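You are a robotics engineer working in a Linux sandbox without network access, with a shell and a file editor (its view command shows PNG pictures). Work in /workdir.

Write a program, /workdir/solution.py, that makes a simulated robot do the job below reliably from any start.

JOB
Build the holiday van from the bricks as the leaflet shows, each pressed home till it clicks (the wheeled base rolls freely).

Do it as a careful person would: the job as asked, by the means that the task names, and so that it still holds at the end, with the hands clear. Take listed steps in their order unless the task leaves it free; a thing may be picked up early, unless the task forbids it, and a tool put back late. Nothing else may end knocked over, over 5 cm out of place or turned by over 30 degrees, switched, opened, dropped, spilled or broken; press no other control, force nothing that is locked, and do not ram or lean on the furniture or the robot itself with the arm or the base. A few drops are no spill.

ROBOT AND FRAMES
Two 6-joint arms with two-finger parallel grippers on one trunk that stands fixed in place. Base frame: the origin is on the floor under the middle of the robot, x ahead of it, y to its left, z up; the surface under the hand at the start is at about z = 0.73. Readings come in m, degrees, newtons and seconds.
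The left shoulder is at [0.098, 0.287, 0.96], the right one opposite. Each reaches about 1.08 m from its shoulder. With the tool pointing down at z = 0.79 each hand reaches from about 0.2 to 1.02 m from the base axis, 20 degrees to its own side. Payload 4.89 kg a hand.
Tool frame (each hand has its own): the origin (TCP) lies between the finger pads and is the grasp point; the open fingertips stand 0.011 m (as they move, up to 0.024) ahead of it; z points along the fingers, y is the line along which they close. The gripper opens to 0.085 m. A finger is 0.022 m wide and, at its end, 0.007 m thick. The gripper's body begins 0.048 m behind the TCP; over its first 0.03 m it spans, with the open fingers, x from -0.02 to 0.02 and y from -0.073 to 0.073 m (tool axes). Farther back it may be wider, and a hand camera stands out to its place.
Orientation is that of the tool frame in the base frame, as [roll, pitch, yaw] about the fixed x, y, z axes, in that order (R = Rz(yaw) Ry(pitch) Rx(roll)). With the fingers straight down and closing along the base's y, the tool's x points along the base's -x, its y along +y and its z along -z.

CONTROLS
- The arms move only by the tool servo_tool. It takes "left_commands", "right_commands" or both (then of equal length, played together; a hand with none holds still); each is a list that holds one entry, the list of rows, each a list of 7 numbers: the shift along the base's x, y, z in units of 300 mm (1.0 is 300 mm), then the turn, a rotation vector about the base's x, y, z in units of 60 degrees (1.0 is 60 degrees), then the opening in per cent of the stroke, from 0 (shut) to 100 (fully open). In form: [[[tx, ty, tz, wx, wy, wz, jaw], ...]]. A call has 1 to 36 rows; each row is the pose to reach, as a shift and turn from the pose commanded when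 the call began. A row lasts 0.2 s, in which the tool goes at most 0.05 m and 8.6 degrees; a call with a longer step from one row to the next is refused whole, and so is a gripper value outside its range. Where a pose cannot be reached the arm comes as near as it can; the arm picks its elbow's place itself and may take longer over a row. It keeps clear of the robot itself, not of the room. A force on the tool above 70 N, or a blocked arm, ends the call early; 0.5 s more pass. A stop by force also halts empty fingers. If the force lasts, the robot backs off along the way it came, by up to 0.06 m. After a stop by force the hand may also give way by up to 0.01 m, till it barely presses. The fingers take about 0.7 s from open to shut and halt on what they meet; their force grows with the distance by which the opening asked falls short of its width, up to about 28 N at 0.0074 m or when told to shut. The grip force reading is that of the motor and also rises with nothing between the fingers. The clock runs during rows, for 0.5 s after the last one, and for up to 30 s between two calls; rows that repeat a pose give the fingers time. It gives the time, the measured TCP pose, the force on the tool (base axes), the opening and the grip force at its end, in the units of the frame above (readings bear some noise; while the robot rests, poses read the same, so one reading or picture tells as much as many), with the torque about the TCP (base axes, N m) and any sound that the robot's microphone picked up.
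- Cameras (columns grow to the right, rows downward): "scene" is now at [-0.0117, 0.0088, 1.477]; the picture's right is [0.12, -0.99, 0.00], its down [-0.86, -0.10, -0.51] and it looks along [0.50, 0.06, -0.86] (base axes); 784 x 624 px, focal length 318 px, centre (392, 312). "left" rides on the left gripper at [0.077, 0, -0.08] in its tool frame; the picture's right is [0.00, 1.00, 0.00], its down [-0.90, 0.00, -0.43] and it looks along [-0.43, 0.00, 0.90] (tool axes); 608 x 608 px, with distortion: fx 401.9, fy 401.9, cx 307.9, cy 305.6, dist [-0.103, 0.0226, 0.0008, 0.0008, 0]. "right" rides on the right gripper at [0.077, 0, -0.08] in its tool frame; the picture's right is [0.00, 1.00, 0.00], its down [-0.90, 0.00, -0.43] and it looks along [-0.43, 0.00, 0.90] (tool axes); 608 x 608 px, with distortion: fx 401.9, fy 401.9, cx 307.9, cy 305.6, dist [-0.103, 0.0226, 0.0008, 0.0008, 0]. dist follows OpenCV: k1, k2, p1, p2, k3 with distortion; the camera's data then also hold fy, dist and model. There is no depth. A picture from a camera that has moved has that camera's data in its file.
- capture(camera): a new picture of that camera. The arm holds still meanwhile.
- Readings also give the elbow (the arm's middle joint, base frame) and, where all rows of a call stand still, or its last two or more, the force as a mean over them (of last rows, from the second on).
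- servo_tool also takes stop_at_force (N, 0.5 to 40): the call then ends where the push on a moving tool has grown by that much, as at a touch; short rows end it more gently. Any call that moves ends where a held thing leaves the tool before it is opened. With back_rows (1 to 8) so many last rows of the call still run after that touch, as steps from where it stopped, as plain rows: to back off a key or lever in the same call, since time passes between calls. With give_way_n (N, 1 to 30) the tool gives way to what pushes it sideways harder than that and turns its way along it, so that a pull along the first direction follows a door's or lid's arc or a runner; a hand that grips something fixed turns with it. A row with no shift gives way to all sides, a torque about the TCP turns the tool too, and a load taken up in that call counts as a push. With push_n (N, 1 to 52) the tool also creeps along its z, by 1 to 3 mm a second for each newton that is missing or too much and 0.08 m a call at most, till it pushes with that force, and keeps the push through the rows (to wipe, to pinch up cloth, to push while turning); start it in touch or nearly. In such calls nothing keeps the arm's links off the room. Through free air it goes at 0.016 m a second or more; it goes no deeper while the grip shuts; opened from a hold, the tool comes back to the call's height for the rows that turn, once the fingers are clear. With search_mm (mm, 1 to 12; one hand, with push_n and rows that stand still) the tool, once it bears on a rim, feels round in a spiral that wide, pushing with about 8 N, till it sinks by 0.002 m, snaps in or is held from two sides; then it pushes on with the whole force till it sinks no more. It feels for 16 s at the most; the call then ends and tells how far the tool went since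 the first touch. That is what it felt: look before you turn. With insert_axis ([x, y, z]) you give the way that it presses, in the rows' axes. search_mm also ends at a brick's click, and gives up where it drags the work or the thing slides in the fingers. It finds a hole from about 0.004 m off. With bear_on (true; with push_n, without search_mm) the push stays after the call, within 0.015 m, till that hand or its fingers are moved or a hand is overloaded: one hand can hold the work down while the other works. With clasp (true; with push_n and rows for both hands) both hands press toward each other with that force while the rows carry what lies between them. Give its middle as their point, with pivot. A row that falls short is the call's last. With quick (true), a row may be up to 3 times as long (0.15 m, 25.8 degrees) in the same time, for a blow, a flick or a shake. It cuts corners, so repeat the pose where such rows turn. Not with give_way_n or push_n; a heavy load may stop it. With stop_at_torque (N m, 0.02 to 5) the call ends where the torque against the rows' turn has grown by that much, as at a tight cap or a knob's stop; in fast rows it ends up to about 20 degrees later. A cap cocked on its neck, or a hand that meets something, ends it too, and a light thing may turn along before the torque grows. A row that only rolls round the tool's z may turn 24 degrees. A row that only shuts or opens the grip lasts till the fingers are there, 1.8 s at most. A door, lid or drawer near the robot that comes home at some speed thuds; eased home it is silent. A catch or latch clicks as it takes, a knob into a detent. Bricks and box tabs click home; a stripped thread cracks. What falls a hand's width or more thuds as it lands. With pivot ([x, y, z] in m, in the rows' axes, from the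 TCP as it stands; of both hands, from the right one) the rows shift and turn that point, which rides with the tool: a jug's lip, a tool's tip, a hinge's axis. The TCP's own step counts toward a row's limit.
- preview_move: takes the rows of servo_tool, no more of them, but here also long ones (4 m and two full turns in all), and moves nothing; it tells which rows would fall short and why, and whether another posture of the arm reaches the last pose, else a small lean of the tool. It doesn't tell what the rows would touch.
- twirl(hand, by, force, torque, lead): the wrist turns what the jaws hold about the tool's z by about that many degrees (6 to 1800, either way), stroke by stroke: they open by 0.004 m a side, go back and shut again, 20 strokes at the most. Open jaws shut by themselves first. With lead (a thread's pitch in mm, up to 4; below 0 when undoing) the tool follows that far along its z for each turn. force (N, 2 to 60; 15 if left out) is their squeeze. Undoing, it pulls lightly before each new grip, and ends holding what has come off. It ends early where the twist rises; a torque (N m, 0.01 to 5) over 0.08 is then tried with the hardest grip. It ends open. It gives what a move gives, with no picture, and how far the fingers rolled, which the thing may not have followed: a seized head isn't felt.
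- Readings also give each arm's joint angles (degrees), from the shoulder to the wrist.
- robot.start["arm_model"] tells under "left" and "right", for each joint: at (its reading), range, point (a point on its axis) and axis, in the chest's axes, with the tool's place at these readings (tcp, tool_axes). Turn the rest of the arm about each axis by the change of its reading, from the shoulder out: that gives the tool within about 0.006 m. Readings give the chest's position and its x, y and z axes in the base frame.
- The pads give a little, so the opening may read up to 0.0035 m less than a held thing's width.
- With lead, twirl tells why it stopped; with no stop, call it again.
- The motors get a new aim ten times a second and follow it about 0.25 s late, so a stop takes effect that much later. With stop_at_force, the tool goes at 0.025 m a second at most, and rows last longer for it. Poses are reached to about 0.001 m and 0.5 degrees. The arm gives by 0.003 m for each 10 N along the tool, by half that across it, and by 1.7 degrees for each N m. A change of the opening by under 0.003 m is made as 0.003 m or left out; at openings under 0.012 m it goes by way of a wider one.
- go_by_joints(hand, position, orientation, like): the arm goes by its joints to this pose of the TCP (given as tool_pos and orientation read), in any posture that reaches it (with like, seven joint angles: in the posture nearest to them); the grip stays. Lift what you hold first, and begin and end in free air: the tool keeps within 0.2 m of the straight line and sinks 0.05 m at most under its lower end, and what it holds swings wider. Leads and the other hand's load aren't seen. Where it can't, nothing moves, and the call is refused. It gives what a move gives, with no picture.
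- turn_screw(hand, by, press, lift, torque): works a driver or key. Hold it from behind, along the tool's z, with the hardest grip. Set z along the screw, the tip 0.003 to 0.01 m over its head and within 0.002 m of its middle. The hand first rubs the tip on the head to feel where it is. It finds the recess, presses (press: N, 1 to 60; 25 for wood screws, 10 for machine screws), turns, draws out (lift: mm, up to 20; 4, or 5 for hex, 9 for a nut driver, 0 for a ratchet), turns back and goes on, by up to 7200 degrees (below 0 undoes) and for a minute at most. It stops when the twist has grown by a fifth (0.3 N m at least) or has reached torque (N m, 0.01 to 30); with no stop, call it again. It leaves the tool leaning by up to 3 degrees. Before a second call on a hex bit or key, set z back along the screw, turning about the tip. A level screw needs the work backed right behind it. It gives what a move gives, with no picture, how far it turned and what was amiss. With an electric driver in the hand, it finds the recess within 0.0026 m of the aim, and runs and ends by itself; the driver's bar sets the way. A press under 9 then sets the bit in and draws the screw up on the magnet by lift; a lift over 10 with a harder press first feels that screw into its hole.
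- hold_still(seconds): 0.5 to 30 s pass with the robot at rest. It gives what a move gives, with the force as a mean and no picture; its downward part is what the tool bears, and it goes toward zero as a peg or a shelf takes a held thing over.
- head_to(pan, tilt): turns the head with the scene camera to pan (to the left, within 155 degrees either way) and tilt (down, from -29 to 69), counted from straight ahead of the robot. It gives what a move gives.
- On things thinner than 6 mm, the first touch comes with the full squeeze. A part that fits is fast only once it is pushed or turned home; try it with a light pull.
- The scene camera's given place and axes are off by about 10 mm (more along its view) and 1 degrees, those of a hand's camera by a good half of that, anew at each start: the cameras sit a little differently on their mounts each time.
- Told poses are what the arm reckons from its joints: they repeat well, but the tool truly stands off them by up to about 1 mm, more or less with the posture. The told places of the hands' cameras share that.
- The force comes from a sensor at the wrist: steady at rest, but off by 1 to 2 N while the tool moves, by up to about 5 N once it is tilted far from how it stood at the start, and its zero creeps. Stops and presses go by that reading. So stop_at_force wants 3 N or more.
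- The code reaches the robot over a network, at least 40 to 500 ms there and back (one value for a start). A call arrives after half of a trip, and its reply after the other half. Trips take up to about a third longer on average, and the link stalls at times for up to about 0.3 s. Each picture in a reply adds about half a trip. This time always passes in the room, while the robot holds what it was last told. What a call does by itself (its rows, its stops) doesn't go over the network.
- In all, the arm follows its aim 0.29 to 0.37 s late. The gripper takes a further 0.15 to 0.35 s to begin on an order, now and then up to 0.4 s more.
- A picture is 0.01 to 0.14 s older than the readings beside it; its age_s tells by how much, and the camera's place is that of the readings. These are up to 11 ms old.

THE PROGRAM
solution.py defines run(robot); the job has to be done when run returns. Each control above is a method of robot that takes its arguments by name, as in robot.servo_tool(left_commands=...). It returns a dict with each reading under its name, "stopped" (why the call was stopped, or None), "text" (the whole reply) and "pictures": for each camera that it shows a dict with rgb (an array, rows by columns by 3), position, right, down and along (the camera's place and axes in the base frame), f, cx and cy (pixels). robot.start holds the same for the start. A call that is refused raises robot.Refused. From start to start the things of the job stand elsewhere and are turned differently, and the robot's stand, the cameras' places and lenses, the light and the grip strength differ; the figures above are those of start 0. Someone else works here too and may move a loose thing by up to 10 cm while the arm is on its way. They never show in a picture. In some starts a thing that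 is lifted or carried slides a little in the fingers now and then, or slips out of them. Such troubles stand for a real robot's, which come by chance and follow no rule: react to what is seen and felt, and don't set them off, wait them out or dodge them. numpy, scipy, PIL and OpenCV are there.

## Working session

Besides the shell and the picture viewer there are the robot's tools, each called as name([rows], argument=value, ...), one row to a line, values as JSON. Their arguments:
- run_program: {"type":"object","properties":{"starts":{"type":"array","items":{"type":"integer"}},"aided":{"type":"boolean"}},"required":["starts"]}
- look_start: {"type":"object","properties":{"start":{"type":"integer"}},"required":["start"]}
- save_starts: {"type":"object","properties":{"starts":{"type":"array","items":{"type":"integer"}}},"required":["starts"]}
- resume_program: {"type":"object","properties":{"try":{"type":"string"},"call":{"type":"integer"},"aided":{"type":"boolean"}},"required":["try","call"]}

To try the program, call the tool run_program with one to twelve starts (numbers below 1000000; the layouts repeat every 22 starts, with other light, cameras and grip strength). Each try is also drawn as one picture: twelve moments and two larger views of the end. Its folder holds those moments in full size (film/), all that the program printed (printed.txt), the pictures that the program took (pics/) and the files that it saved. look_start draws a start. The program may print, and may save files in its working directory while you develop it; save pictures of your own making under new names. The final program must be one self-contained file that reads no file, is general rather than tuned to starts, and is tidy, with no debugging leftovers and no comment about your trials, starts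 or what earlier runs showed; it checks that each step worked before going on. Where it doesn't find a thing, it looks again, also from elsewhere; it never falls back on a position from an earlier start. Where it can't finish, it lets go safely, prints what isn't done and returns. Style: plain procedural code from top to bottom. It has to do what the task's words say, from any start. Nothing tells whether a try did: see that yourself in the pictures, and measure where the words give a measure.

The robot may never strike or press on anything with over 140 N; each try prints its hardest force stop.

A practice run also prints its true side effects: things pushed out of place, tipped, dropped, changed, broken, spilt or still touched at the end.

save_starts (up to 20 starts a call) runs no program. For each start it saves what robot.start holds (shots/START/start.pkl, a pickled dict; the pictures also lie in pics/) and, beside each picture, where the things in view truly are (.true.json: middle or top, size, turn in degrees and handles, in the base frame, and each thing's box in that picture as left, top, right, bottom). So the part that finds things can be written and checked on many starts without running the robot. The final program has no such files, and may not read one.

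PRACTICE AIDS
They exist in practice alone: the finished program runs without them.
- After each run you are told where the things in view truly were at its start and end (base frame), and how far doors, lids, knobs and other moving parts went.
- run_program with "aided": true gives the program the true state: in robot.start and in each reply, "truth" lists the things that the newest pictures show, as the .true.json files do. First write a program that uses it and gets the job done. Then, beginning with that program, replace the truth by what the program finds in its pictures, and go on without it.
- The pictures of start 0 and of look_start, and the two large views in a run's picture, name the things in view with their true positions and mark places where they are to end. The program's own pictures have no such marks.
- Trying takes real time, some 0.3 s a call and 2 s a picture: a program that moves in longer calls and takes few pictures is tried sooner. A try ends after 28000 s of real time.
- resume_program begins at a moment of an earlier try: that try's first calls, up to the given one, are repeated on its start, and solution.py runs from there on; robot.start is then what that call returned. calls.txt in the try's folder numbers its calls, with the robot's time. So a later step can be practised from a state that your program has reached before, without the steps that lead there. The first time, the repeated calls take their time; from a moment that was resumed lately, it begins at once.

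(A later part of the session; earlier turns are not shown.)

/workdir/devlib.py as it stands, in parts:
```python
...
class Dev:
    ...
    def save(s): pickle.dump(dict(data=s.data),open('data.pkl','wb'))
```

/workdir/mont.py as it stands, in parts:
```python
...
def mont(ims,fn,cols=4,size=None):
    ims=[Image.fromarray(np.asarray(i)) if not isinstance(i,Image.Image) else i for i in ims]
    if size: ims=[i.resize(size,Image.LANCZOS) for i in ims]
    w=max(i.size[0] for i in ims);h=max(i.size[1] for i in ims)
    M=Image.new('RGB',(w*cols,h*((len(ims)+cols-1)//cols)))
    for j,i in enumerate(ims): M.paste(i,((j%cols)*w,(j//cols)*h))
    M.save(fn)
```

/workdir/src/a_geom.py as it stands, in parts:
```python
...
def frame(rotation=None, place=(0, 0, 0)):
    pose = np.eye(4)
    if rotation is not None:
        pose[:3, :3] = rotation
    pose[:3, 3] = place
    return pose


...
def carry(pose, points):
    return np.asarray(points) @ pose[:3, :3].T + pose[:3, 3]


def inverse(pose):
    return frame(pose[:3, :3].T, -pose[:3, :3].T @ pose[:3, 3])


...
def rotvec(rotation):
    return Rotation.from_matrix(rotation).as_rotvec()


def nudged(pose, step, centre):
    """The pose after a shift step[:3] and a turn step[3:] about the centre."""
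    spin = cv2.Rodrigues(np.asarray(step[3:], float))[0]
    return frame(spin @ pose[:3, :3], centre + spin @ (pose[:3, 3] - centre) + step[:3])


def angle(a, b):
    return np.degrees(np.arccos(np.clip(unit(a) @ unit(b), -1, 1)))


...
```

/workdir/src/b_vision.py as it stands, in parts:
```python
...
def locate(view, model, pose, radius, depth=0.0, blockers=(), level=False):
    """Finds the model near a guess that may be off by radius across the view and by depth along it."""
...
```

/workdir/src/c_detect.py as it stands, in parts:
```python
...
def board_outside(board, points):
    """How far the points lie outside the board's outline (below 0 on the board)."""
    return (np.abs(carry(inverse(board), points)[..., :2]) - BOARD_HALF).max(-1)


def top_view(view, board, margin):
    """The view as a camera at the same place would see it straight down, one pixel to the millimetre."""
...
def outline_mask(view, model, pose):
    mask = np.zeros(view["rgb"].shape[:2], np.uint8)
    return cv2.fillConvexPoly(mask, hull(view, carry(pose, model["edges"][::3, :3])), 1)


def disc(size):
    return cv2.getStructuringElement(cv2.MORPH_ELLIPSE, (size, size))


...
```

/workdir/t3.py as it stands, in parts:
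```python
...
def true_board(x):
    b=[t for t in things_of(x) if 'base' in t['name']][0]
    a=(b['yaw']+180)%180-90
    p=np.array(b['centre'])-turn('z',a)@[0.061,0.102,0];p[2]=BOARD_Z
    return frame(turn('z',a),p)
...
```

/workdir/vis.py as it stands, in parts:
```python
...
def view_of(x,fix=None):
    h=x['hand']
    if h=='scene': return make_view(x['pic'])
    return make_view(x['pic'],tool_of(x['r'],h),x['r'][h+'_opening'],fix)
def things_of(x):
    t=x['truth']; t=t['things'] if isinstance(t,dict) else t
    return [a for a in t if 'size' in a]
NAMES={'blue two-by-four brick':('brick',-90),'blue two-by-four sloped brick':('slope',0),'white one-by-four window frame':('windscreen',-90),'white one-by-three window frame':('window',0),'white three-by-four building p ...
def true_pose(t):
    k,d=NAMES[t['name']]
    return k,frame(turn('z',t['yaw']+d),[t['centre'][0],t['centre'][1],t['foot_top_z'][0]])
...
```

```bash
cd /workdir; cat vis.py devlib.py mont.py t3.py t4.py solution.py
```

```text
import glob,pickle
for f in sorted(glob.glob('/workdir/src/[a-z]_*.py')): exec(compile(open(f).read(),f,'exec'))
np.set_printoptions(precision=2,suppress=True,linewidth=170)
from mont import mont
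def tool_of(r,h): return frame(Rotation.from_euler('xyz',r[h+'_orientation'],degrees=True).as_matrix(),r[h+'_tool_pos'])
def view_of(x,fix=None):
    h=x['hand']
    if h=='scene': return make_view(x['pic'])
    return make_view(x['pic'],tool_of(x['r'],h),x['r'][h+'_opening'],fix)
def things_of(x):
    t=x['truth']; t=t['things'] if isinstance(t,dict) else t
    return [a for a in t if 'size' in a]
NAMES={'blue two-by-four brick':('brick',-90),'blue two-by-four sloped brick':('slope',0),'white one-by-four window frame':('windscreen',-90),'white one-by-three window frame':('window',0),'white three-by-four building plate':('plate',-90),'red two-by-two brick':('red',0),'yellow two-by-two brick':('yellow',0),'green round brick':('green',0),'dark grey wheeled base':('base',0)}
def true_pose(t):
    k,d=NAMES[t['name']]
    return k,frame(turn('z',t['yaw']+d),[t['centre'][0],t['centre'][1],t['foot_top_z'][0]])
def draw(view,items,zoom=4,pad=15,gamma=0.8,blockers=()):
    P=[project(view,carry(p,visible_edges(view,m,p,blockers)[0][:,:3])) for m,p in items]
    A=np.vstack(P); lo=np.maximum(A.min(0)-pad,0).astype(int); hi=(A.max(0)+pad).astype(int)
    im=(255*(view['rgb'][lo[1]:hi[1],lo[0]:hi[0]]/255)**gamma).astype(np.uint8)
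    im=cv2.resize(im,None,fx=zoom,fy=zoom,interpolation=cv2.INTER_CUBIC)
    for i,p in enumerate(P):
        for q in (p-lo+0.5)*zoom-0.5: cv2.circle(im,tuple(np.round(q*8).astype(int)),8 if zoom>2 else 4,[(0,255,0),(255,0,255),(255,255,0)][i%3],-1,cv2.LINE_AA,3)
    return im
import numpy as np, os, time, pickle
from scipy.spatial.transform import Rotation as Rot
D = Rot.from_euler('xyz',[180,0,180],degrees=True)
Z=lambda a: Rot.from_euler('z',a,degrees=True)
class Dev:
    def __init__(s, robot):
        s.robot=robot; s.r=robot.start; s.data=[]; s.jaw={h:min(100,s.r[h+'_opening']/0.085*100) for h in('left','right')}
        s.truth=s.r.get('truth')
    def pose(s,h): return np.array(s.r[h+'_tool_pos']), Rot.from_euler('xyz', s.r[h+'_orientation'], degrees=True)
    def servo(s,h,rows,**k):
        s.r=s.robot.servo_tool(**{h+'_commands':[rows]},**k); return s.r
    def move(s,h,p,R=None,jaw=None,step=0.04,**k):
        p0,R0=s.pose(h)
        if R is None: R=R0
        if jaw is not None: s.jaw[h]=jaw
        d=np.array(p)-p0; w=(R*R0.inv()).as_rotvec(degrees=True)
        n=int(max(1,np.ceil(np.linalg.norm(d)/step),np.ceil(np.linalg.norm(w)/8)))
        rows=[list(d*i/n/0.3)+list(w*i/n/60)+[s.jaw[h]] for i in range(1,n+1)]
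        return s.servo(h,rows+[rows[-1]],**k)
    def shift(s,h,d,n=1,**k):
        d=np.array(d,float)
        return s.servo(h,[list(d*i/n/0.3)+[0,0,0,s.jaw[h]] for i in range(1,n+1)],**k)
    def grip(s,h,jaw):
        s.jaw[h]=jaw
        return s.servo(h,[[0]*6+[jaw]]*3)
    def show(s,h,tag=''):
        r=s.r
        extra=[l for l in r['text'].split('\n') if not l.startswith(('left','right','chest','head','time','truth'))]
        print(tag,r['time_s'],r[h+'_tool_pos'],r[h+'_orientation'],'F',r[h+'_wrist_force'],'T',r[h+'_torque'],'w',r[h+'_opening'],r[h+'_grasp_force'],extra,r['stopped'])
    def shot(s,h,tag=''):
        c=s.robot.capture(camera=h); s.truth=c.get('truth')
        s.data.append(dict(tag=tag,hand=h,pic=c['pictures'][h],r={k:v for k,v in s.r.items() if k not in('pictures','truth')},truth=s.truth))
        return c['pictures'][h]
    def things(s,key):
        t=s.truth
        if isinstance(t,dict): t=t['things']
        return [x for x in t if key in x['name'] and 'size' in x]
    def save(s): pickle.dump(dict(data=s.data),open('data.pkl','wb'))
import pickle,sys,numpy as np
from PIL import Image
def mont(ims,fn,cols=4,size=None):
    ims=[Image.fromarray(np.asarray(i)) if not isinstance(i,Image.Image) else i for i in ims]
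    if size: ims=[i.resize(size,Image.LANCZOS) for i in ims]
    w=max(i.size[0] for i in ims);h=max(i.size[1] for i in ims)
    M=Image.new('RGB',(w*cols,h*((len(ims)+cols-1)//cols)))
    for j,i in enumerate(ims): M.paste(i,((j%cols)*w,(j//cols)*h))
    M.save(fn)
from vis import *
import time,sys
def true_board(x):
    b=[t for t in things_of(x) if 'base' in t['name']][0]
    a=(b['yaw']+180)%180-90
    p=np.array(b['centre'])-turn('z',a)@[0.061,0.102,0];p[2]=BOARD_Z
    return frame(turn('z',a),p)
if __name__=='__main__':
  import json
  for i in range(40):
    s=pickle.load(open(f'shots/{i}/start.pkl','rb')); t0=time.time()
    B,sc=find_board(make_view(s['pictures']['scene']))
    T=true_board({'truth':json.load(open(f'shots/{i}/pics/000_scene.true.json'))})
    print(i,'%.2f'%sc,np.round((B[:2,3]-T[:2,3])*1000),'%.0f'%(heading(B)-heading(T)),end=' | ')
  print(time.time()-t0)
from vis import *
from t3 import true_board
import time,sys
def score(x,view,parts,riddles,B,verbose=True):
    T=[t for t in things_of(x) if t['name'] in NAMES]; used=set(); msgs=[]
    top=top_view(view,B,0.07)
    for p in parts:
        m=middle_of(p); t=min(T,key=lambda t:np.linalg.norm(m-t['centre'])); e=np.linalg.norm(m-t['centre'])
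        k,tp=true_pose(t); tilt=angle(p['pose'][:3,2],UP)
        ok=k==p['kind'] and e<0.016 and abs(tilt-t['tilt'])<6 and (t['tilt']>0 or pose_gap(k,frame(p['pose'][:3,:3]),frame(tp[:3,:3]))<0.006)
        if e<0.03: used.add(id(t))
        if not ok: msgs.append('WRONG %s (true %s tilt %d) e=%.0f tilt=%.0f sup=%.2f gain=%.0f shown=%.2f'%(p['kind'],k,t['tilt'],e*1000,tilt,p['support'],p['gain'],p['shown']))
        else: SUP.append(p['support'])
    for t in T:
        if id(t) in used: continue
        uv=np.round(project(top,np.array(t['centre']))).astype(int)
        V=cv2.erode(top['valid'].astype(np.uint8),disc(61 if 'base' not in t['name'] else 121))
        if 0<=uv[0]<V.shape[1] and 0<=uv[1]<V.shape[0] and V[uv[1],uv[0]]: msgs.append('MISSED %s tilt %d'%(NAMES[t['name']][0],t['tilt']))
    return msgs
SUP=[];ims=[]
if __name__=='__main__':
  tag=sys.argv[1]
  for f in sorted(glob.glob('runs/00[79]_*/data.pkl')):
    d=pickle.load(open(f,'rb'))['data']; B=true_board(d[0])
    for n,x in enumerate(d):
        if not (x['tag']==tag or tag=='close' and isinstance(x['tag'],dict)): continue
        v=view_of(x); t0=time.time()
        parts,rid=detect(v,B,list(KINDS))
        m=score(x,v,parts,rid,B)
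        if m:
            print(f[5:17],n,len(parts),len(rid),'%.1fs'%(time.time()-t0),m,flush=True)
            im=v['rgb'].astype(np.uint8).copy()
            for p in parts:
                for q in project(v,carry(p['pose'],visible_edges(v,MODELS[p['kind']],p['pose'])[0][::2,:3])): im[int(q[1]+.5),int(q[0]+.5)]=(0,255,0)
            for r in rid: cv2.circle(im,tuple(project(v,r).astype(int)),6,(255,0,255),1)
            cv2.putText(im,f[5:17]+' %d'%n,(200,420),0,0.6,(255,255,0)); ims.append(im[:430])
  print(len(SUP),np.percentile(SUP,[0,1,5,50]))
  if ims: mont(ims[:9],'pics/a.png',3)
import sys; sys.path.insert(0,'/workdir')
from devlib import *
def run(robot):
    d=Dev(robot)
    things=[t for t in d.things('') if any(k in t['name'] for k in ('brick','plate','frame','base')) and 'board' not in t['name']]
    base=[t for t in things if 'base' in t['name']][0]
    a=(base['yaw']+90+90)%180-90
    bc=np.array(base['centre'])-Z(a).apply([0.061,0.102,0])
    def mv(h,p,R):
        r=d.move(h,p,R)
        if r['stopped']: print(h,p,r['stopped'])
    park={'left':[0.45,0.36,1.1],'right':[0.45,-0.33,1.1]}
    for h in park: mv(h,park[h],D)
    d.shot('scene','scene')
    for h,sg in (('left',1),('right',-1)):
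        for s in (0.31,0.1):
            p=bc+Z(a).apply([-0.07,sg*s,0]); p[2]=1.03
            mv(h,p,Z(a)*D); d.shot(h,'survey')
        B=np.array(base['centre'])+[0,0,0.015]
        for yaw,dz,tx,ty in ((0,0.08,0,0),(80,0.08,0,0),(-80,0.06,0,0),(0,0.08,0,-22),(0,0.08,22*sg,0)):
            R=Z(a)*Rot.from_euler('xy',[-tx,ty],degrees=True)*Z(yaw)*D
            mv(h,B-R.apply([0,0,dz]),R); d.shot(h,'base')
        mv(h,B+[0,0,0.08],Z(a)*D)
        for t in things:
            v=Z(-a).apply(np.array(t['centre'])-bc)
            if t is base or v[1]*sg<0: continue
            yaw=(t['yaw']+(90 if t['size'][0]>0.05 else 0)+90)%180-90
            mv(h,np.array(t['centre'])+[0,0,0.09],Z(yaw)*D); d.shot(h,t)
        mv(h,d.pose(h)[0]+[0,0,0.15],D)
        mv(h,park[h],D)
    if abs(base['centre'][0]-0.668)<0.001 and base['yaw']>0:
        mv('left',[0.5,0.15,1.0],Z(90)*D)
        R=Rot.from_euler('x',55,degrees=True)*Z(90)*D
        mv('right',[0.5,-0.05,1.08],R)
        for yaw in (90,0):
            mv('left',[0.5,0.15,1.0],Z(yaw)*D)
            for j in (100,75,38,19):
                d.grip('left',j); d.shot('right','gripper')
                if yaw==0: break
    d.save()
```

View /workdir/start0/pics/000_scene.png

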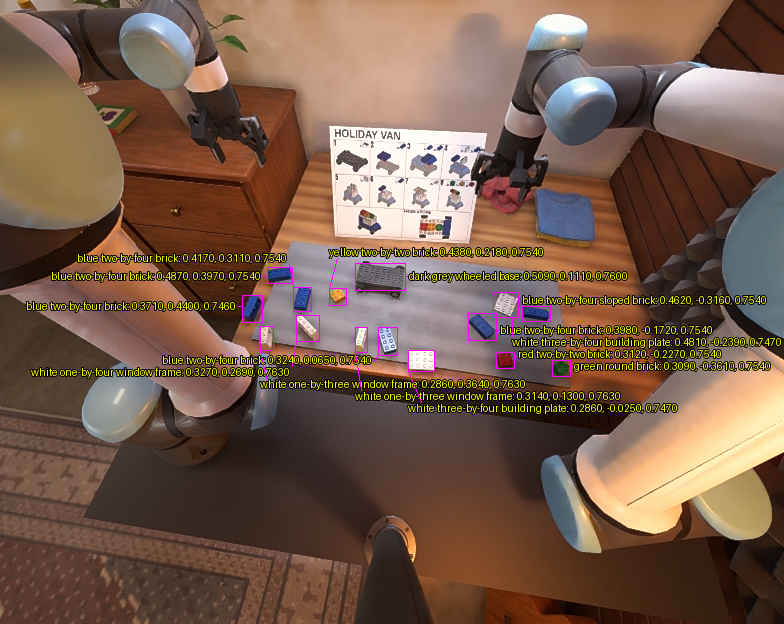

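```bash
cd /workdir; cat > t6.py <<'E'
from vis import *
ims=[]
for f in sorted(glob.glob('runs/00[79]_*/data.pkl'))[:6]:
    d=pickle.load(open(f,'rb'))['data']
    s=[x for x in d if x['tag']=='survey']
    ims.append(s[1]['pic']['rgb'][:430]); 
mont(ims,'pics/a.png',3)
E
python3 t6.py; cat shots/0/pics/000_scene.true.json | head -c 1500
```

```text
{"time_s": 0.0, "things": [{"name": "dark grey wheeled base", "centre": [0.509, 0.111, 0.76], "size": [0.128, 0.09, 0.036], "yaw": -92.0, "tilt": 0, "foot_top_z": [0.742, 0.778], "box": [355, 263, 405, 290]}, {"name": "blue two-by-four brick", "centre": [0.324, 0.065, 0.754], "size": [0.064, 0.032, 0.023], "yaw": -156.0, "tilt": 0, "foot_top_z": [0.742, 0.765], "box": [378, 327, 397, 355]}, {"name": "blue two-by-four brick", "centre": [0.417, 0.311, 0.754], "size": [0.064, 0.032, 0.023], "yaw": -177.0, "tilt": 0, "foot_top_z": [0.742, 0.765], "box": [293, 287, 311, 311]}, {"name": "blue two-by-four brick", "centre": [0.371, 0.44, 0.746], "size": [0.064, 0.032, 0.023], "yaw": 178.0, "tilt": 90, "foot_top_z": [0.73, 0.762], "box": [242, 295, 262, 322]}, {"name": "blue two-by-four sloped brick", "centre": [0.462, -0.316, 0.754], "size": [0.032, 0.064, 0.023], "yaw": -3.0, "tilt": 0, "foot_top_z": [0.742, 0.765], "box": [522, 306, 550, 321]}, {"name": "blue two-by-four brick", "centre": [0.487, 0.397, 0.754], "size": [0.064, 0.032, 0.023], "yaw": -71.0, "tilt": 0, "foot_top_z": [0.742, 0.765], "box": [267, 267, 292, 283]}, {"name": "white one-by-four window frame", "centre": [0.327, 0.269, 0.763], "size": [0.064, 0.016, 0.043], "yaw": 53.0, "tilt": 0, "foot_top_z": [0.742, 0.785], "box": [296, 315, 319, 341]}, {"name": "white one-by-three window frame", "centre": [0.286, 0.364, 0.763], "size": [0.048, 0.016, 0.043], "yaw": -167.0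, "tilt": 0, "foot_top_z": [0.742, 0.785], "box": [
```

View /workdir/pics/a.png

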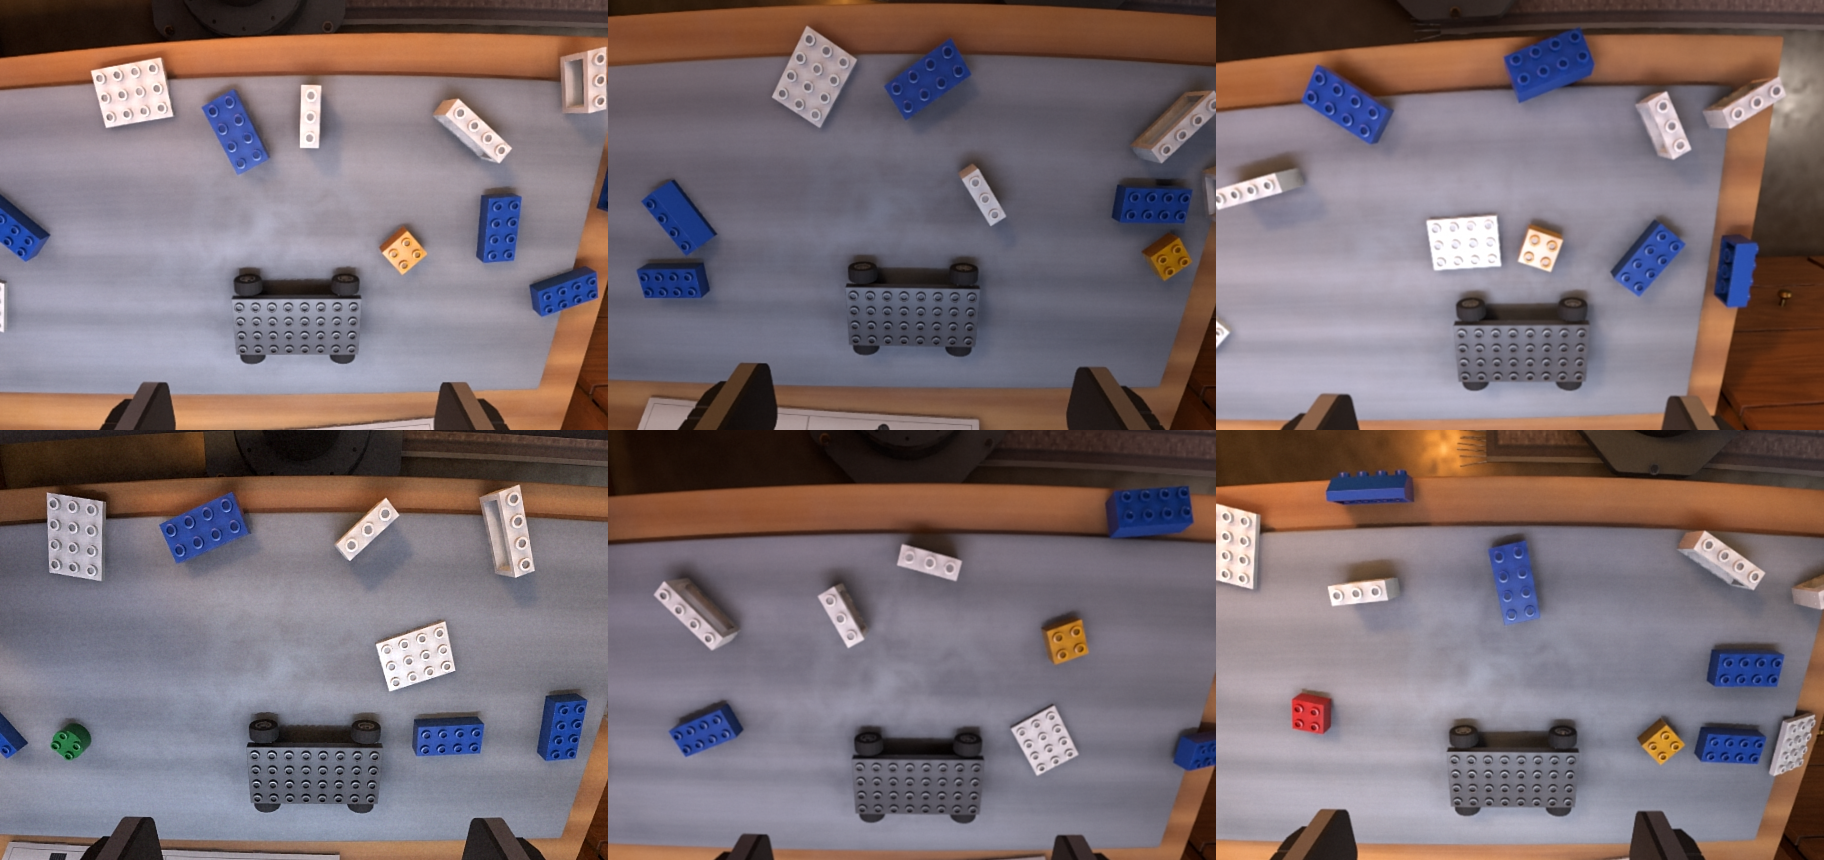

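```bash
cd /workdir; cat > t7.py <<'E'
from vis import *
import time
def calibrate(views, poses, scale=False):
    corners = MODELS["base"]["corners"]
    seen = [carry(inverse(view["camera"]) @ pose, corners) for view, pose in zip(views, poses)]
    def misses(x):
        fix, base = nudged(np.eye(4), x[:6], np.zeros(3)), nudged(poses[0], x[6:12], poses[0][:3, 3])
        return np.concatenate([carry(view["told"] @ fix, points+np.array([0,0,x[12]*scale*points[:,2].mean()])) - carry(base, corners) for view, points in zip(views, seen)]).ravel()
    s = least_squares(lambda x: np.r_[misses(x), 0.01*x[:3],0.01*x[3:6],0.001*x[12]]/MM, np.zeros(13),x_scale=0.001)
    x=s.x
    return nudged(np.eye(4), x[:6], np.zeros(3)), nudged(poses[0], x[6:12], poses[0][:3, 3]), misses(x).reshape(len(views),-1,3), x[12]
if __name__=='__main__':
  FIX={}
  for f in sorted(glob.glob('runs/00[79]_*/data.pkl')):
    d=pickle.load(open(f,'rb'))['data']
    for h in HANDS:
        X=[x for x in d if x['tag']=='base' and x['hand']==h]
        t=[t for t in things_of(d[0]) if 'base' in t['name']][0]; _,T=true_pose(t)
        V=[view_of(x) for x in X]; t0=time.time()
        R=[locate(v,MODELS['base'],T,7.8*MM,6*MM) for v in V]
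        out=''
        for sc in (False,True):
            fix,B,res,s=calibrate(V,[r['pose'] for r in R],sc)
            out+=' | rms %.2f t %s w %s B %s tilt %.2f s %.3f'%(np.sqrt((res**2).sum(2).mean())*1000,np.round(fix[:3,3]*1000,1),np.round(np.degrees(rotvec(fix[:3,:3])),1),np.round((B[:3,3]-T[:3,3])*1000,1),angle(B[:3,2],UP),s)
            if not sc: FIX[f,h]=fix
        print(f[9:17],h[0],np.array([r['support'] for r in R]),'%.0fs'%(time.time()-t0),out)
  pickle.dump(FIX,open('fix.pkl','wb'))
E
python3 t7.py
```

```text
start0/d l [0.76 0.71 0.72 0.64] 2s  | rms 0.30 t [ -1.4   5.2 -26.3] w [-0.1  0.8 -0.6] B [-0.4  0.4 16.4] tilt 0.17 s 0.000 | rms 0.24 t [ -1.1   1.7 -20.1] w [-0.1  0.7 -0.5] B [-0.4  0.4  8. ] tilt 0.19 s 0.006
start0/d r [0.76 0.7  0.7  0.67] 2s  | rms 0.27 t [ -1.4  10.6 -22.6] w [-0.8  0.2  0.3] B [-0.3 -0.  26.5] tilt 0.21 s 0.000 | rms 0.25 t [ -1.4   8.9 -19.5] w [-0.8  0.2  0.3] B [-0.3  0.  22.4] tilt 0.22 s 0.003
start3/d l [0.74 0.69 0.67 0.63] 2s  | rms 0.41 t [-2.2  1.6  9.5] w [-0.6 -0.1 -0.9] B [-0.7  0.3 -7.5] tilt 0.08 s 0.000 | rms 0.35 t [-2.1  6.9 -2.8] w [-0.5 -0.1 -0.9] B [-0.6  0.3  4.5] tilt 0.09 s 0.007
start3/d r [0.76 0.7  0.68 0.65] 2s  | rms 0.36 t [-0.   4.6 -7.9] w [ 0.4 -0.1 -1. ] B [-0.6  0.1 16.2] tilt 0.16 s 0.000 | rms 0.31 t [ 0.9  3.2 -5.7] w [ 0.4 -0.4 -0.4] B [-0.7  0.1 12.5] tilt 0.17 s 0.006
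start1/d l [0.74 0.7  0.68 0.78 0.76] 2s  | rms 0.32 t [ 3.8 -0.1  6.1] w [ 0.6 -0.1 -0.3] B [-0.2 -0.5 -0.1] tilt 0.11 s 0.000 | rms 0.28 t [ 3.7 -0.2 10.3] w [ 0.6 -0.1 -0.3] B [-0.2 -0.6 -0.2] tilt 0.11 s -0.023
start1/d r [0.73 0.69 0.66 0.78 0.74] 2s  | rms 0.23 t [-0.2  3.8  1.1] w [ 0.6 -0.1 -0.2] B [-0.2 -0.3 -0.4] tilt 0.11 s 0.000 | rms 0.21 t [-0.3  3.7  3.7] w [ 0.6 -0.1 -0.2] B [-0.2 -0.4 -0.4] tilt 0.11 s -0.014
start13/ l [0.76 0.72 0.7  0.79 0.77] 2s  | rms 0.35 t [-0.6 -0.5  6.9] w [-0.7 -0.4  0.1] B [0.5 0.5 0. ] tilt 0.09 s 0.000 | rms 0.34 t [-0.6 -0.6  8.9] w [-0.7 -0.4  0.1] B [ 0.5  0.5 -0. ] tilt 0.09 s -0.011
start13/ r [0.77 0.74 0.73 0.81 0.77] 2s  | rms 0.29 t [-1.5 -6.7  2.8] w [-0.  -0.1  0.3] B [ 0.1 -0.3 -0.3] tilt 0.02 s 0.000 | rms 0.29 t [-1.4 -6.7  2.4] w [-0.  -0.1  0.3] B [ 0.1 -0.3 -0.3] tilt 0.02 s 0.002
start18/ l [0.76 0.72 0.71 0.75 0.75] 3s  | rms 0.34 t [ 1.6 -5.9 -5. ] w [ 0.4 -0.3  0.2] B [-0.6  0.8 -0. ] tilt 0.15 s 0.000 | rms 0.34 t [ 1.6 -5.9 -5.5] w [ 0.4 -0.3  0.2] B [-0.6  0.8 -0. ] tilt 0.15 s 0.002
start18/ r [0.73 0.68 0.64 0.72 0.72] 2s  | rms 0.29 t [-1.3 -3.6  5.1] w [ 0.4 -0.2 -0.1] B [-1.   1.4  0.4] tilt 0.16 s 0.000 | rms 0.29 t [-1.3 -3.6  4.8] w [ 0.4 -0.2 -0.1] B [-1.   1.4  0.3] tilt 0.16 s 0.002
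start19/ l [0.6  0.71 0.7  0.81 0.62] 2s  | rms 6.55 t [16.5 -5.2  9.4] w [ 0.3 -3.   4.3] B [ -1.3   2.8 -15.1] tilt 0.64 s 0.000 | rms 6.53 t [17.5 -4.9 -3.9] w [ 0.3 -3.   4.4] B [ -1.3   3.  -14.9] tilt 0.64 s 0.069
start19/ r [0.76 0.72 0.7  0.82 0.76] 2s  | rms 0.25 t [-6.   7.3 -5.3] w [ 0.4  0.4 -0.4] B [-0.2 -0.4 -0.1] tilt 0.09 s 0.000 | rms 0.25 t [-6.   7.3 -4.7] w [ 0.4  0.4 -0.4] B [-0.2 -0.4 -0.1] tilt 0.09 s -0.004
start21/ l [0.77 0.73 0.72 0.8  0.77] 3s  | rms 0.19 t [  0.7  -1.8 -11.4] w [-0.5  0.2 -0.5] B [-0.3  1.5 -0.8] tilt 0.20 s 0.000 | rms 0.17 t [  0.7  -1.8 -13.7] w [-0.5  0.2 -0.5] B [-0.3  1.5 -0.8] tilt 0.21 s 0.011
start21/ r [0.78 0.75 0.72 0.83 0.77] 2s  | rms 0.20 t [-4.6  0.9 -5.2] w [-0.4  0.1  0.1] B [ 0.1  0.3 -0.1] tilt 0.17 s 0.000 | rms 0.20 t [-4.6  0.9 -4.8] w [-0.4  0.1  0.1] B [ 0.1  0.3 -0.1] tilt 0.17 s -0.002
start24/ l [0.79 0.73 0.71 0.83 0.77] 2s  | rms 0.20 t [-0.4  2.3  1.9] w [0.4 0.5 0.1] B [-0.4 -0.3 -0.3] tilt 0.05 s 0.000 | rms 0.19 t [-0.4  2.3 -0.5] w [0.4 0.5 0.1] B [-0.5 -0.2 -0.3] tilt 0.06 s 0.013
start24/ r [0.72 0.66 0.62 0.72 0.7 ] 4s  | rms 0.21 t [ 0.  -2.1 11.8] w [-0.1 -0.1  0.3] B [-0.4 -0.3  0. ] tilt 0.06 s 0.000 | rms 0.21 t [ 0.  -2.1 11.3] w [-0.1 -0.1  0.3] B [-0.4 -0.3  0. ] tilt 0.06 s 0.002
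start39/ l [0.68 0.66 0.65 0.69 0.7 ] 2s  | rms 0.34 t [-0.3 -1.4 -7.3] w [ 0.3 -0.  -0.7] B [ 0.2 -0.6 -0. ] tilt 0.16 s 0.000 | rms 0.33 t [-0.3 -1.4 -8.6] w [ 0.3 -0.  -0.7] B [ 0.2 -0.6  0. ] tilt 0.17 s 0.007
start39/ r [0.73 0.72 0.51 0.72 0.73] 3s  | rms 4.40 t [ 7.4 -2.1 -6.9] w [ 0.4 -0.4  0.9] B [-1.1  6.  -0.1] tilt 0.59 s 0.000 | rms 4.26 t [ 6.5 -2.4 17.2] w [ 0.5 -0.3  0.8] B [-1.   5.4 -0.2] tilt 0.60 s -0.123
start4/d l [0.75 0.71 0.7  0.8  0.77] 2s  | rms 0.15 t [-1.8  0.1  4.8] w [-0.1  0.2 -0.1] B [-1.2  0.1 -0.1] tilt 0.07 s 0.000 | rms 0.15 t [-1.8  0.1  5.1] w [-0.1  0.2 -0.1] B [-1.2  0.1 -0.1] tilt 0.07 s -0.002
start4/d r [0.76 0.73 0.73 0.81 0.76] 2s  | rms 0.12 t [-0.5 -4.1  2.6] w [-0.1 -0.3 -0.5] B [-0.1  0.3 -0.8] tilt 0.09 s 0.000 | rms 0.12 t [-0.5 -4.1  2.6] w [-0.1 -0.3 -0.5] B [-0.1  0.3 -0.8] tilt 0.09 s 0.000
```

```bash
cd /workdir; python3 - <<'E'
s=open('t7.py').read()
s=s.replace("0.001*x[12]]/MM","0.001*x[12],0.5*(poses[0][2,3]+x[8]-BOARD_Z)]/MM")
s=s.replace("R=[locate(v,MODELS['base'],T,7.8*MM,6*MM) for v in V]","R=[locate(v,MODELS['base'],T,7.8*MM,12*MM) for v in V]\n        R=[max([r]+[fit([v],MODELS['base'],r['pose']@frame(None,d)) for d in np.array([[1,0,0],[-1,0,0],[0,1,0],[0,-1,0]])*PITCH],key=lambda r:r['support']) for r,v in zip(R,V)]")
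s=s.replace("for sc in (False,True)","for sc in (False,)")
open('t7.py','w').write(s)
E
python3 t7.py | cut -c1-150
cat > t8.py <<'E'
from vis import *
from t3 import true_board
FIX=pickle.load(open('fix.pkl','rb'))
def busy(top):
    g=lambda a: cv2.GaussianBlur(a.sum(2)/top['light']**2,(0,0),4)
    xx,xy,yy=g(top['dx']**2),g(top['dx']*top['dy']),g(top['dy']**2)
    return np.sqrt(np.maximum((xx+yy)/2-np.hypot((xx-yy)/2,xy),0))
ims=[]
for f in sorted(glob.glob('runs/00[79]_*/data.pkl'))[:6]:
    d=pickle.load(open(f,'rb'))['data']; B=true_board(d[0])
    s=[x for x in d if x['tag']=='survey']
    x=s[len(ims)//2%2*3]; v=view_of(x,FIX[f,x['hand']]); top=top_view(v,B,0.07)
    b=busy(top)*top['valid']
    ims+=[(top['rgb']*top['valid'][...,None]).astype(np.uint8),cv2.applyColorMap((b/0.08*255).clip(0,255).astype(np.uint8),cv2.COLORMAP_JET)[...,::-1].copy()]
mont([np.rot90(i) for i in ims],'pics/a.png',4,(480,360))
E
python3 t8.py
```

```text
start0/d l [0.76 0.71 0.72 0.64] 3s  | rms 0.31 t [ -1.3  -1.9 -11.5] w [-0.2  0.8 -0.6] B [-0.4  0.4  0. ] tilt 0.17 s 0.000
start0/d r [0.76 0.7  0.7  0.67] 3s  | rms 0.29 t [-1.5 -0.9  1.3] w [-0.8  0.3  0.2] B [-0.3  0.   0. ] tilt 0.20 s 0.000
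start3/d l [0.74 0.69 0.67 0.63] 3s  | rms 0.41 t [-2.1  4.8  2.7] w [-0.6 -0.1 -0.9] B [-0.6  0.3 -0. ] tilt 0.07 s 0.000
start3/d r [0.76 0.7  0.68 0.65] 3s  | rms 0.36 t [-0.  -2.3  6.7] w [ 0.4 -0.1 -1.1] B [-0.7  0.2  0. ] tilt 0.14 s 0.000
start1/d l [0.74 0.7  0.68 0.78 0.76] 4s  | rms 0.32 t [ 3.8 -0.1  6. ] w [ 0.6 -0.1 -0.3] B [-0.2 -0.5 -0.1] tilt 0.11 s 0.000
start1/d r [0.73 0.69 0.66 0.78 0.74] 4s  | rms 0.23 t [-0.2  3.8  1.1] w [ 0.6 -0.1 -0.2] B [-0.2 -0.3 -0.4] tilt 0.11 s 0.000
start13/ l [0.76 0.72 0.7  0.79 0.77] 3s  | rms 0.35 t [-0.6 -0.5  6.9] w [-0.7 -0.4  0.1] B [0.5 0.5 0. ] tilt 0.09 s 0.000
start13/ r [0.77 0.74 0.73 0.81 0.77] 3s  | rms 0.29 t [-1.4 -6.7  2.8] w [-0.  -0.1  0.3] B [ 0.1 -0.3 -0.2] tilt 0.02 s 0.000
start18/ l [0.76 0.72 0.71 0.75 0.75] 4s  | rms 0.34 t [ 1.6 -5.9 -5. ] w [ 0.4 -0.3  0.2] B [-0.6  0.8 -0. ] tilt 0.15 s 0.000
start18/ r [0.73 0.68 0.64 0.72 0.72] 4s  | rms 0.29 t [-1.3 -3.6  5.2] w [ 0.4 -0.2 -0.1] B [-1.   1.4  0.3] tilt 0.16 s 0.000
start19/ l [0.76 0.71 0.7  0.81 0.76] 4s  | rms 0.22 t [ 8.4  1.3 -5.1] w [ 0.3  0.4 -0.3] B [-0.  -0.5  0. ] tilt 0.15 s 0.000
start19/ r [0.76 0.72 0.7  0.82 0.76] 4s  | rms 0.25 t [-6.   7.3 -5.3] w [ 0.4  0.4 -0.4] B [-0.2 -0.4 -0.1] tilt 0.09 s 0.000
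start21/ l [0.77 0.73 0.72 0.8  0.77] 4s  | rms 0.19 t [  0.7  -1.8 -11.5] w [-0.5  0.2 -0.5] B [-0.3  1.5 -0.7] tilt 0.21 s 0.000
start21/ r [0.78 0.75 0.72 0.83 0.77] 4s  | rms 0.20 t [-4.6  0.9 -5.2] w [-0.4  0.1  0.1] B [ 0.1  0.3 -0.1] tilt 0.17 s 0.000
start24/ l [0.79 0.73 0.71 0.83 0.77] 4s  | rms 0.20 t [-0.4  2.3  1.9] w [0.4 0.5 0.2] B [-0.4 -0.3 -0.3] tilt 0.05 s 0.000
start24/ r [0.72 0.66 0.62 0.72 0.69] 4s  | rms 0.21 t [ 0.  -2.1 11.8] w [-0.1 -0.1  0.3] B [-0.4 -0.3  0. ] tilt 0.07 s 0.000
start39/ l [0.68 0.66 0.65 0.69 0.7 ] 4s  | rms 0.34 t [-0.3 -1.4 -7.3] w [ 0.3 -0.  -0.7] B [ 0.2 -0.6 -0. ] tilt 0.16 s 0.000
start39/ r [0.73 0.72 0.71 0.72 0.73] 4s  | rms 0.22 t [  2.6  -8.8 -10.1] w [-0.1  0.2 -0.6] B [-0.2 -0.2  0.1] tilt 0.08 s 0.000
start4/d l [0.75 0.71 0.7  0.8  0.77] 4s  | rms 0.15 t [-1.8  0.1  4.8] w [-0.1  0.2 -0.1] B [-1.2  0.1 -0.1] tilt 0.07 s 0.000
start4/d r [0.76 0.73 0.73 0.81 0.76] 4s  | rms 0.13 t [-0.5 -4.1  2.5] w [-0.1 -0.3 -0.5] B [-0.1  0.3 -0.7] tilt 0.09 s 0.000
```

View /workdir/pics/a.png

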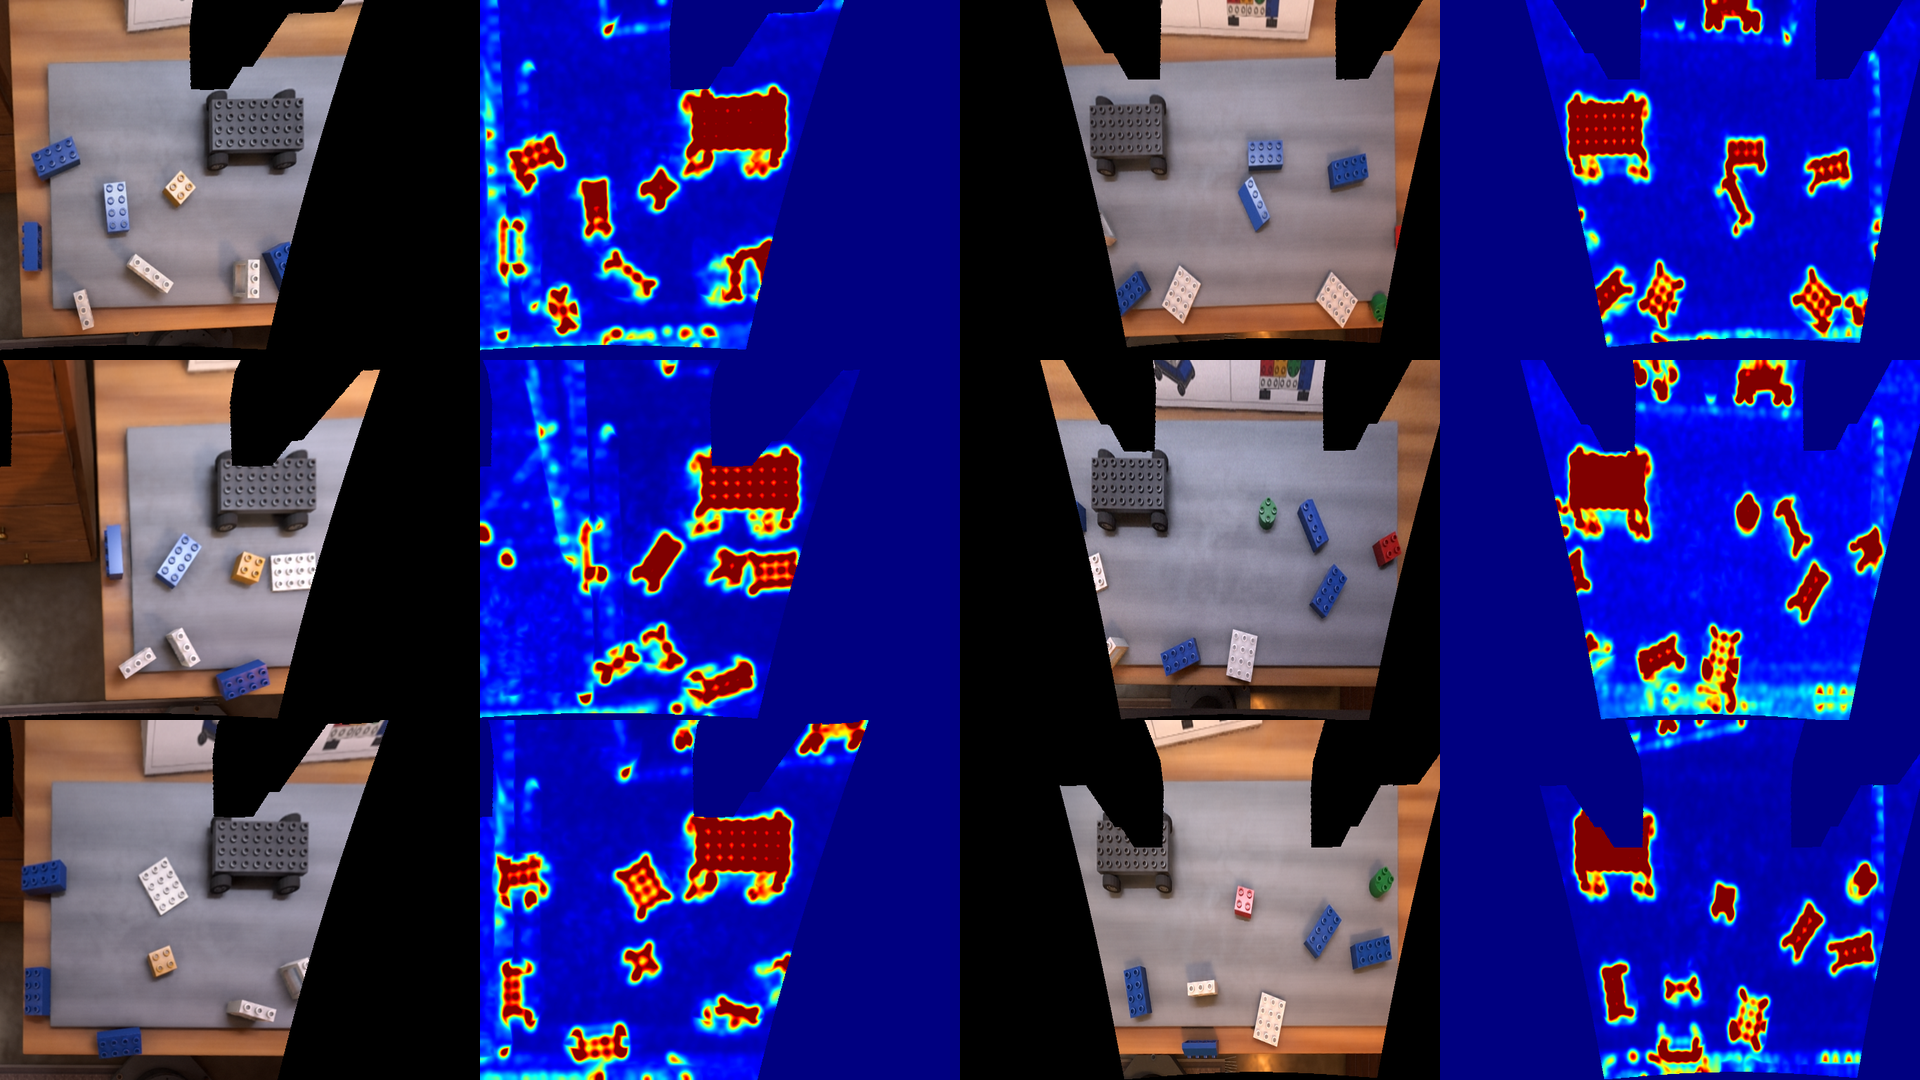

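```bash
cd /workdir; cat > t9.py <<'E'
from vis import *
from t3 import true_board
FIX=pickle.load(open('fix.pkl','rb'))
def busy(top):
    g=lambda a: cv2.GaussianBlur(a.sum(2)/top['light']**2,(0,0),4)
    xx,xy,yy=g(top['dx']**2),g(top['dx']*top['dy']),g(top['dy']**2)
    return np.sqrt(np.maximum((xx+yy)/2-np.hypot((xx-yy)/2,xy),0))
S={}
for f in sorted(glob.glob('runs/00[79]_*/data.pkl')):
    d=pickle.load(open(f,'rb'))['data']; B=true_board(d[0])
    for x in [x for x in d if x['tag']=='survey' or isinstance(x['tag'],dict)]:
        v=view_of(x,FIX[f,x['hand']]); top=top_view(v,B,0.07)
        b=(busy(top)>0.04)&top['valid']
        near=cv2.dilate(b.astype(np.uint8),disc(25))>0
        rgb=np.log(cv2.GaussianBlur(top['rgb'],(0,0),0.7)+6)
        w=(top['on_board']&~near).astype(np.float32)
        if w.sum()<1000: continue
        bl=lambda a: cv2.blur(cv2.blur(a,(61,61)),(61,61))
        grey=(bl(rgb*w[...,None])+1e-3*np.median(rgb[w>0],0))/(bl(w)+1e-3)[...,None]
        c=rgb-grey
        for t in things_of(x):
            if t['name'] not in NAMES or t['tilt']>0: continue
            k,p=true_pose(t); m=cv2.erode(outline_mask(top,MODELS[k],p),disc(5))>0
            if m.sum()<200 or (m&top['valid']).sum()<0.98*m.sum() or m[0].any() or m[-1].any() or m[:,0].any() or m[:,-1].any(): continue
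            S.setdefault(KINDS[k][3],[]).append(np.median(c[m],0))
        out=board_outside(B,top['points'])
        for name,m in (('board',w>0),('table',(out>0.01)&(out<0.025)&~near&top['valid'])):
            if m.sum()>50: S.setdefault(name,[]).extend(c[m][np.random.randint(m.sum(),size=20)])
from PIL import Image,ImageDraw
im=Image.new('RGB',(1400,700),'white');D=ImageDraw.Draw(im)
col=dict(blue='blue',red='red',yellow='gold',green='green',white='magenta',dark='black',board='grey',table='brown')
for k in ['board','table','dark','white','blue','red','yellow','green']:
    a=np.array(S[k]); r,g,b=a.T
    print(k,len(a),'r-g',np.percentile(r-g,[0,1,50,99,100]),'g-b',np.percentile(g-b,[0,1,50,99,100]),'b',np.percentile(b,[0,1,50,99,100]))
    for X,Y in list(zip(250+200*(r-g),500-200*(g-b)))+list(zip(1000+120*(r-b),200-200*b)): D.ellipse([X-2,Y-2,X+2,Y+2],fill=col[k])
D.line([250,0,250,700],'grey');D.line([0,500,700,500],'grey');D.line([1000,0,1000,700],'grey');D.line([700,200,1400,200],'grey')
im.resize((1000,500)).save('pics/a.png')
E
python3 t9.py
```

```text
board 3580 r-g [-0.77 -0.05 -0.    0.11  0.35] g-b [-0.62 -0.06 -0.    0.14  0.47] b [-1.56 -0.42  0.    0.15  0.66]
table 3420 r-g [-0.16 -0.06  0.35  0.53  0.81] g-b [-0.22 -0.07  0.43  0.72  1.04] b [-2.76 -1.89 -0.57  0.29  0.45]
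dark 15 r-g [-0.01 -0.    0.01  0.04  0.04] g-b [-0.02 -0.02 -0.    0.01  0.01] b [-0.55 -0.55 -0.43 -0.32 -0.32]
white 196 r-g [-0.14 -0.08  0.03  0.14  0.15] g-b [-0.19 -0.14  0.07  0.16  0.27] b [-0.12 -0.08  0.35  0.6   0.73]
blue 197 r-g [-0.77 -0.67 -0.38 -0.11 -0.11] g-b [-0.7  -0.7  -0.56 -0.18 -0.15] b [-0.43 -0.19  0.06  0.35  0.38]
red 32 r-g [0.3  0.36 1.1  1.47 1.48] g-b [-0.03 -0.03  0.05  0.14  0.14] b [-1.51 -1.5  -1.03 -0.02  0.05]
yellow 34 r-g [0.08 0.1  0.33 0.46 0.47] g-b [0.19 0.2  1.11 1.93 1.99] b [-2.22 -2.2  -1.07  0.19  0.19]
green 33 r-g [-1.07 -1.04 -0.67 -0.23 -0.2 ] g-b [0.15 0.15 0.47 0.71 0.71] b [-1.3  -1.24 -0.77  0.08  0.13]
```

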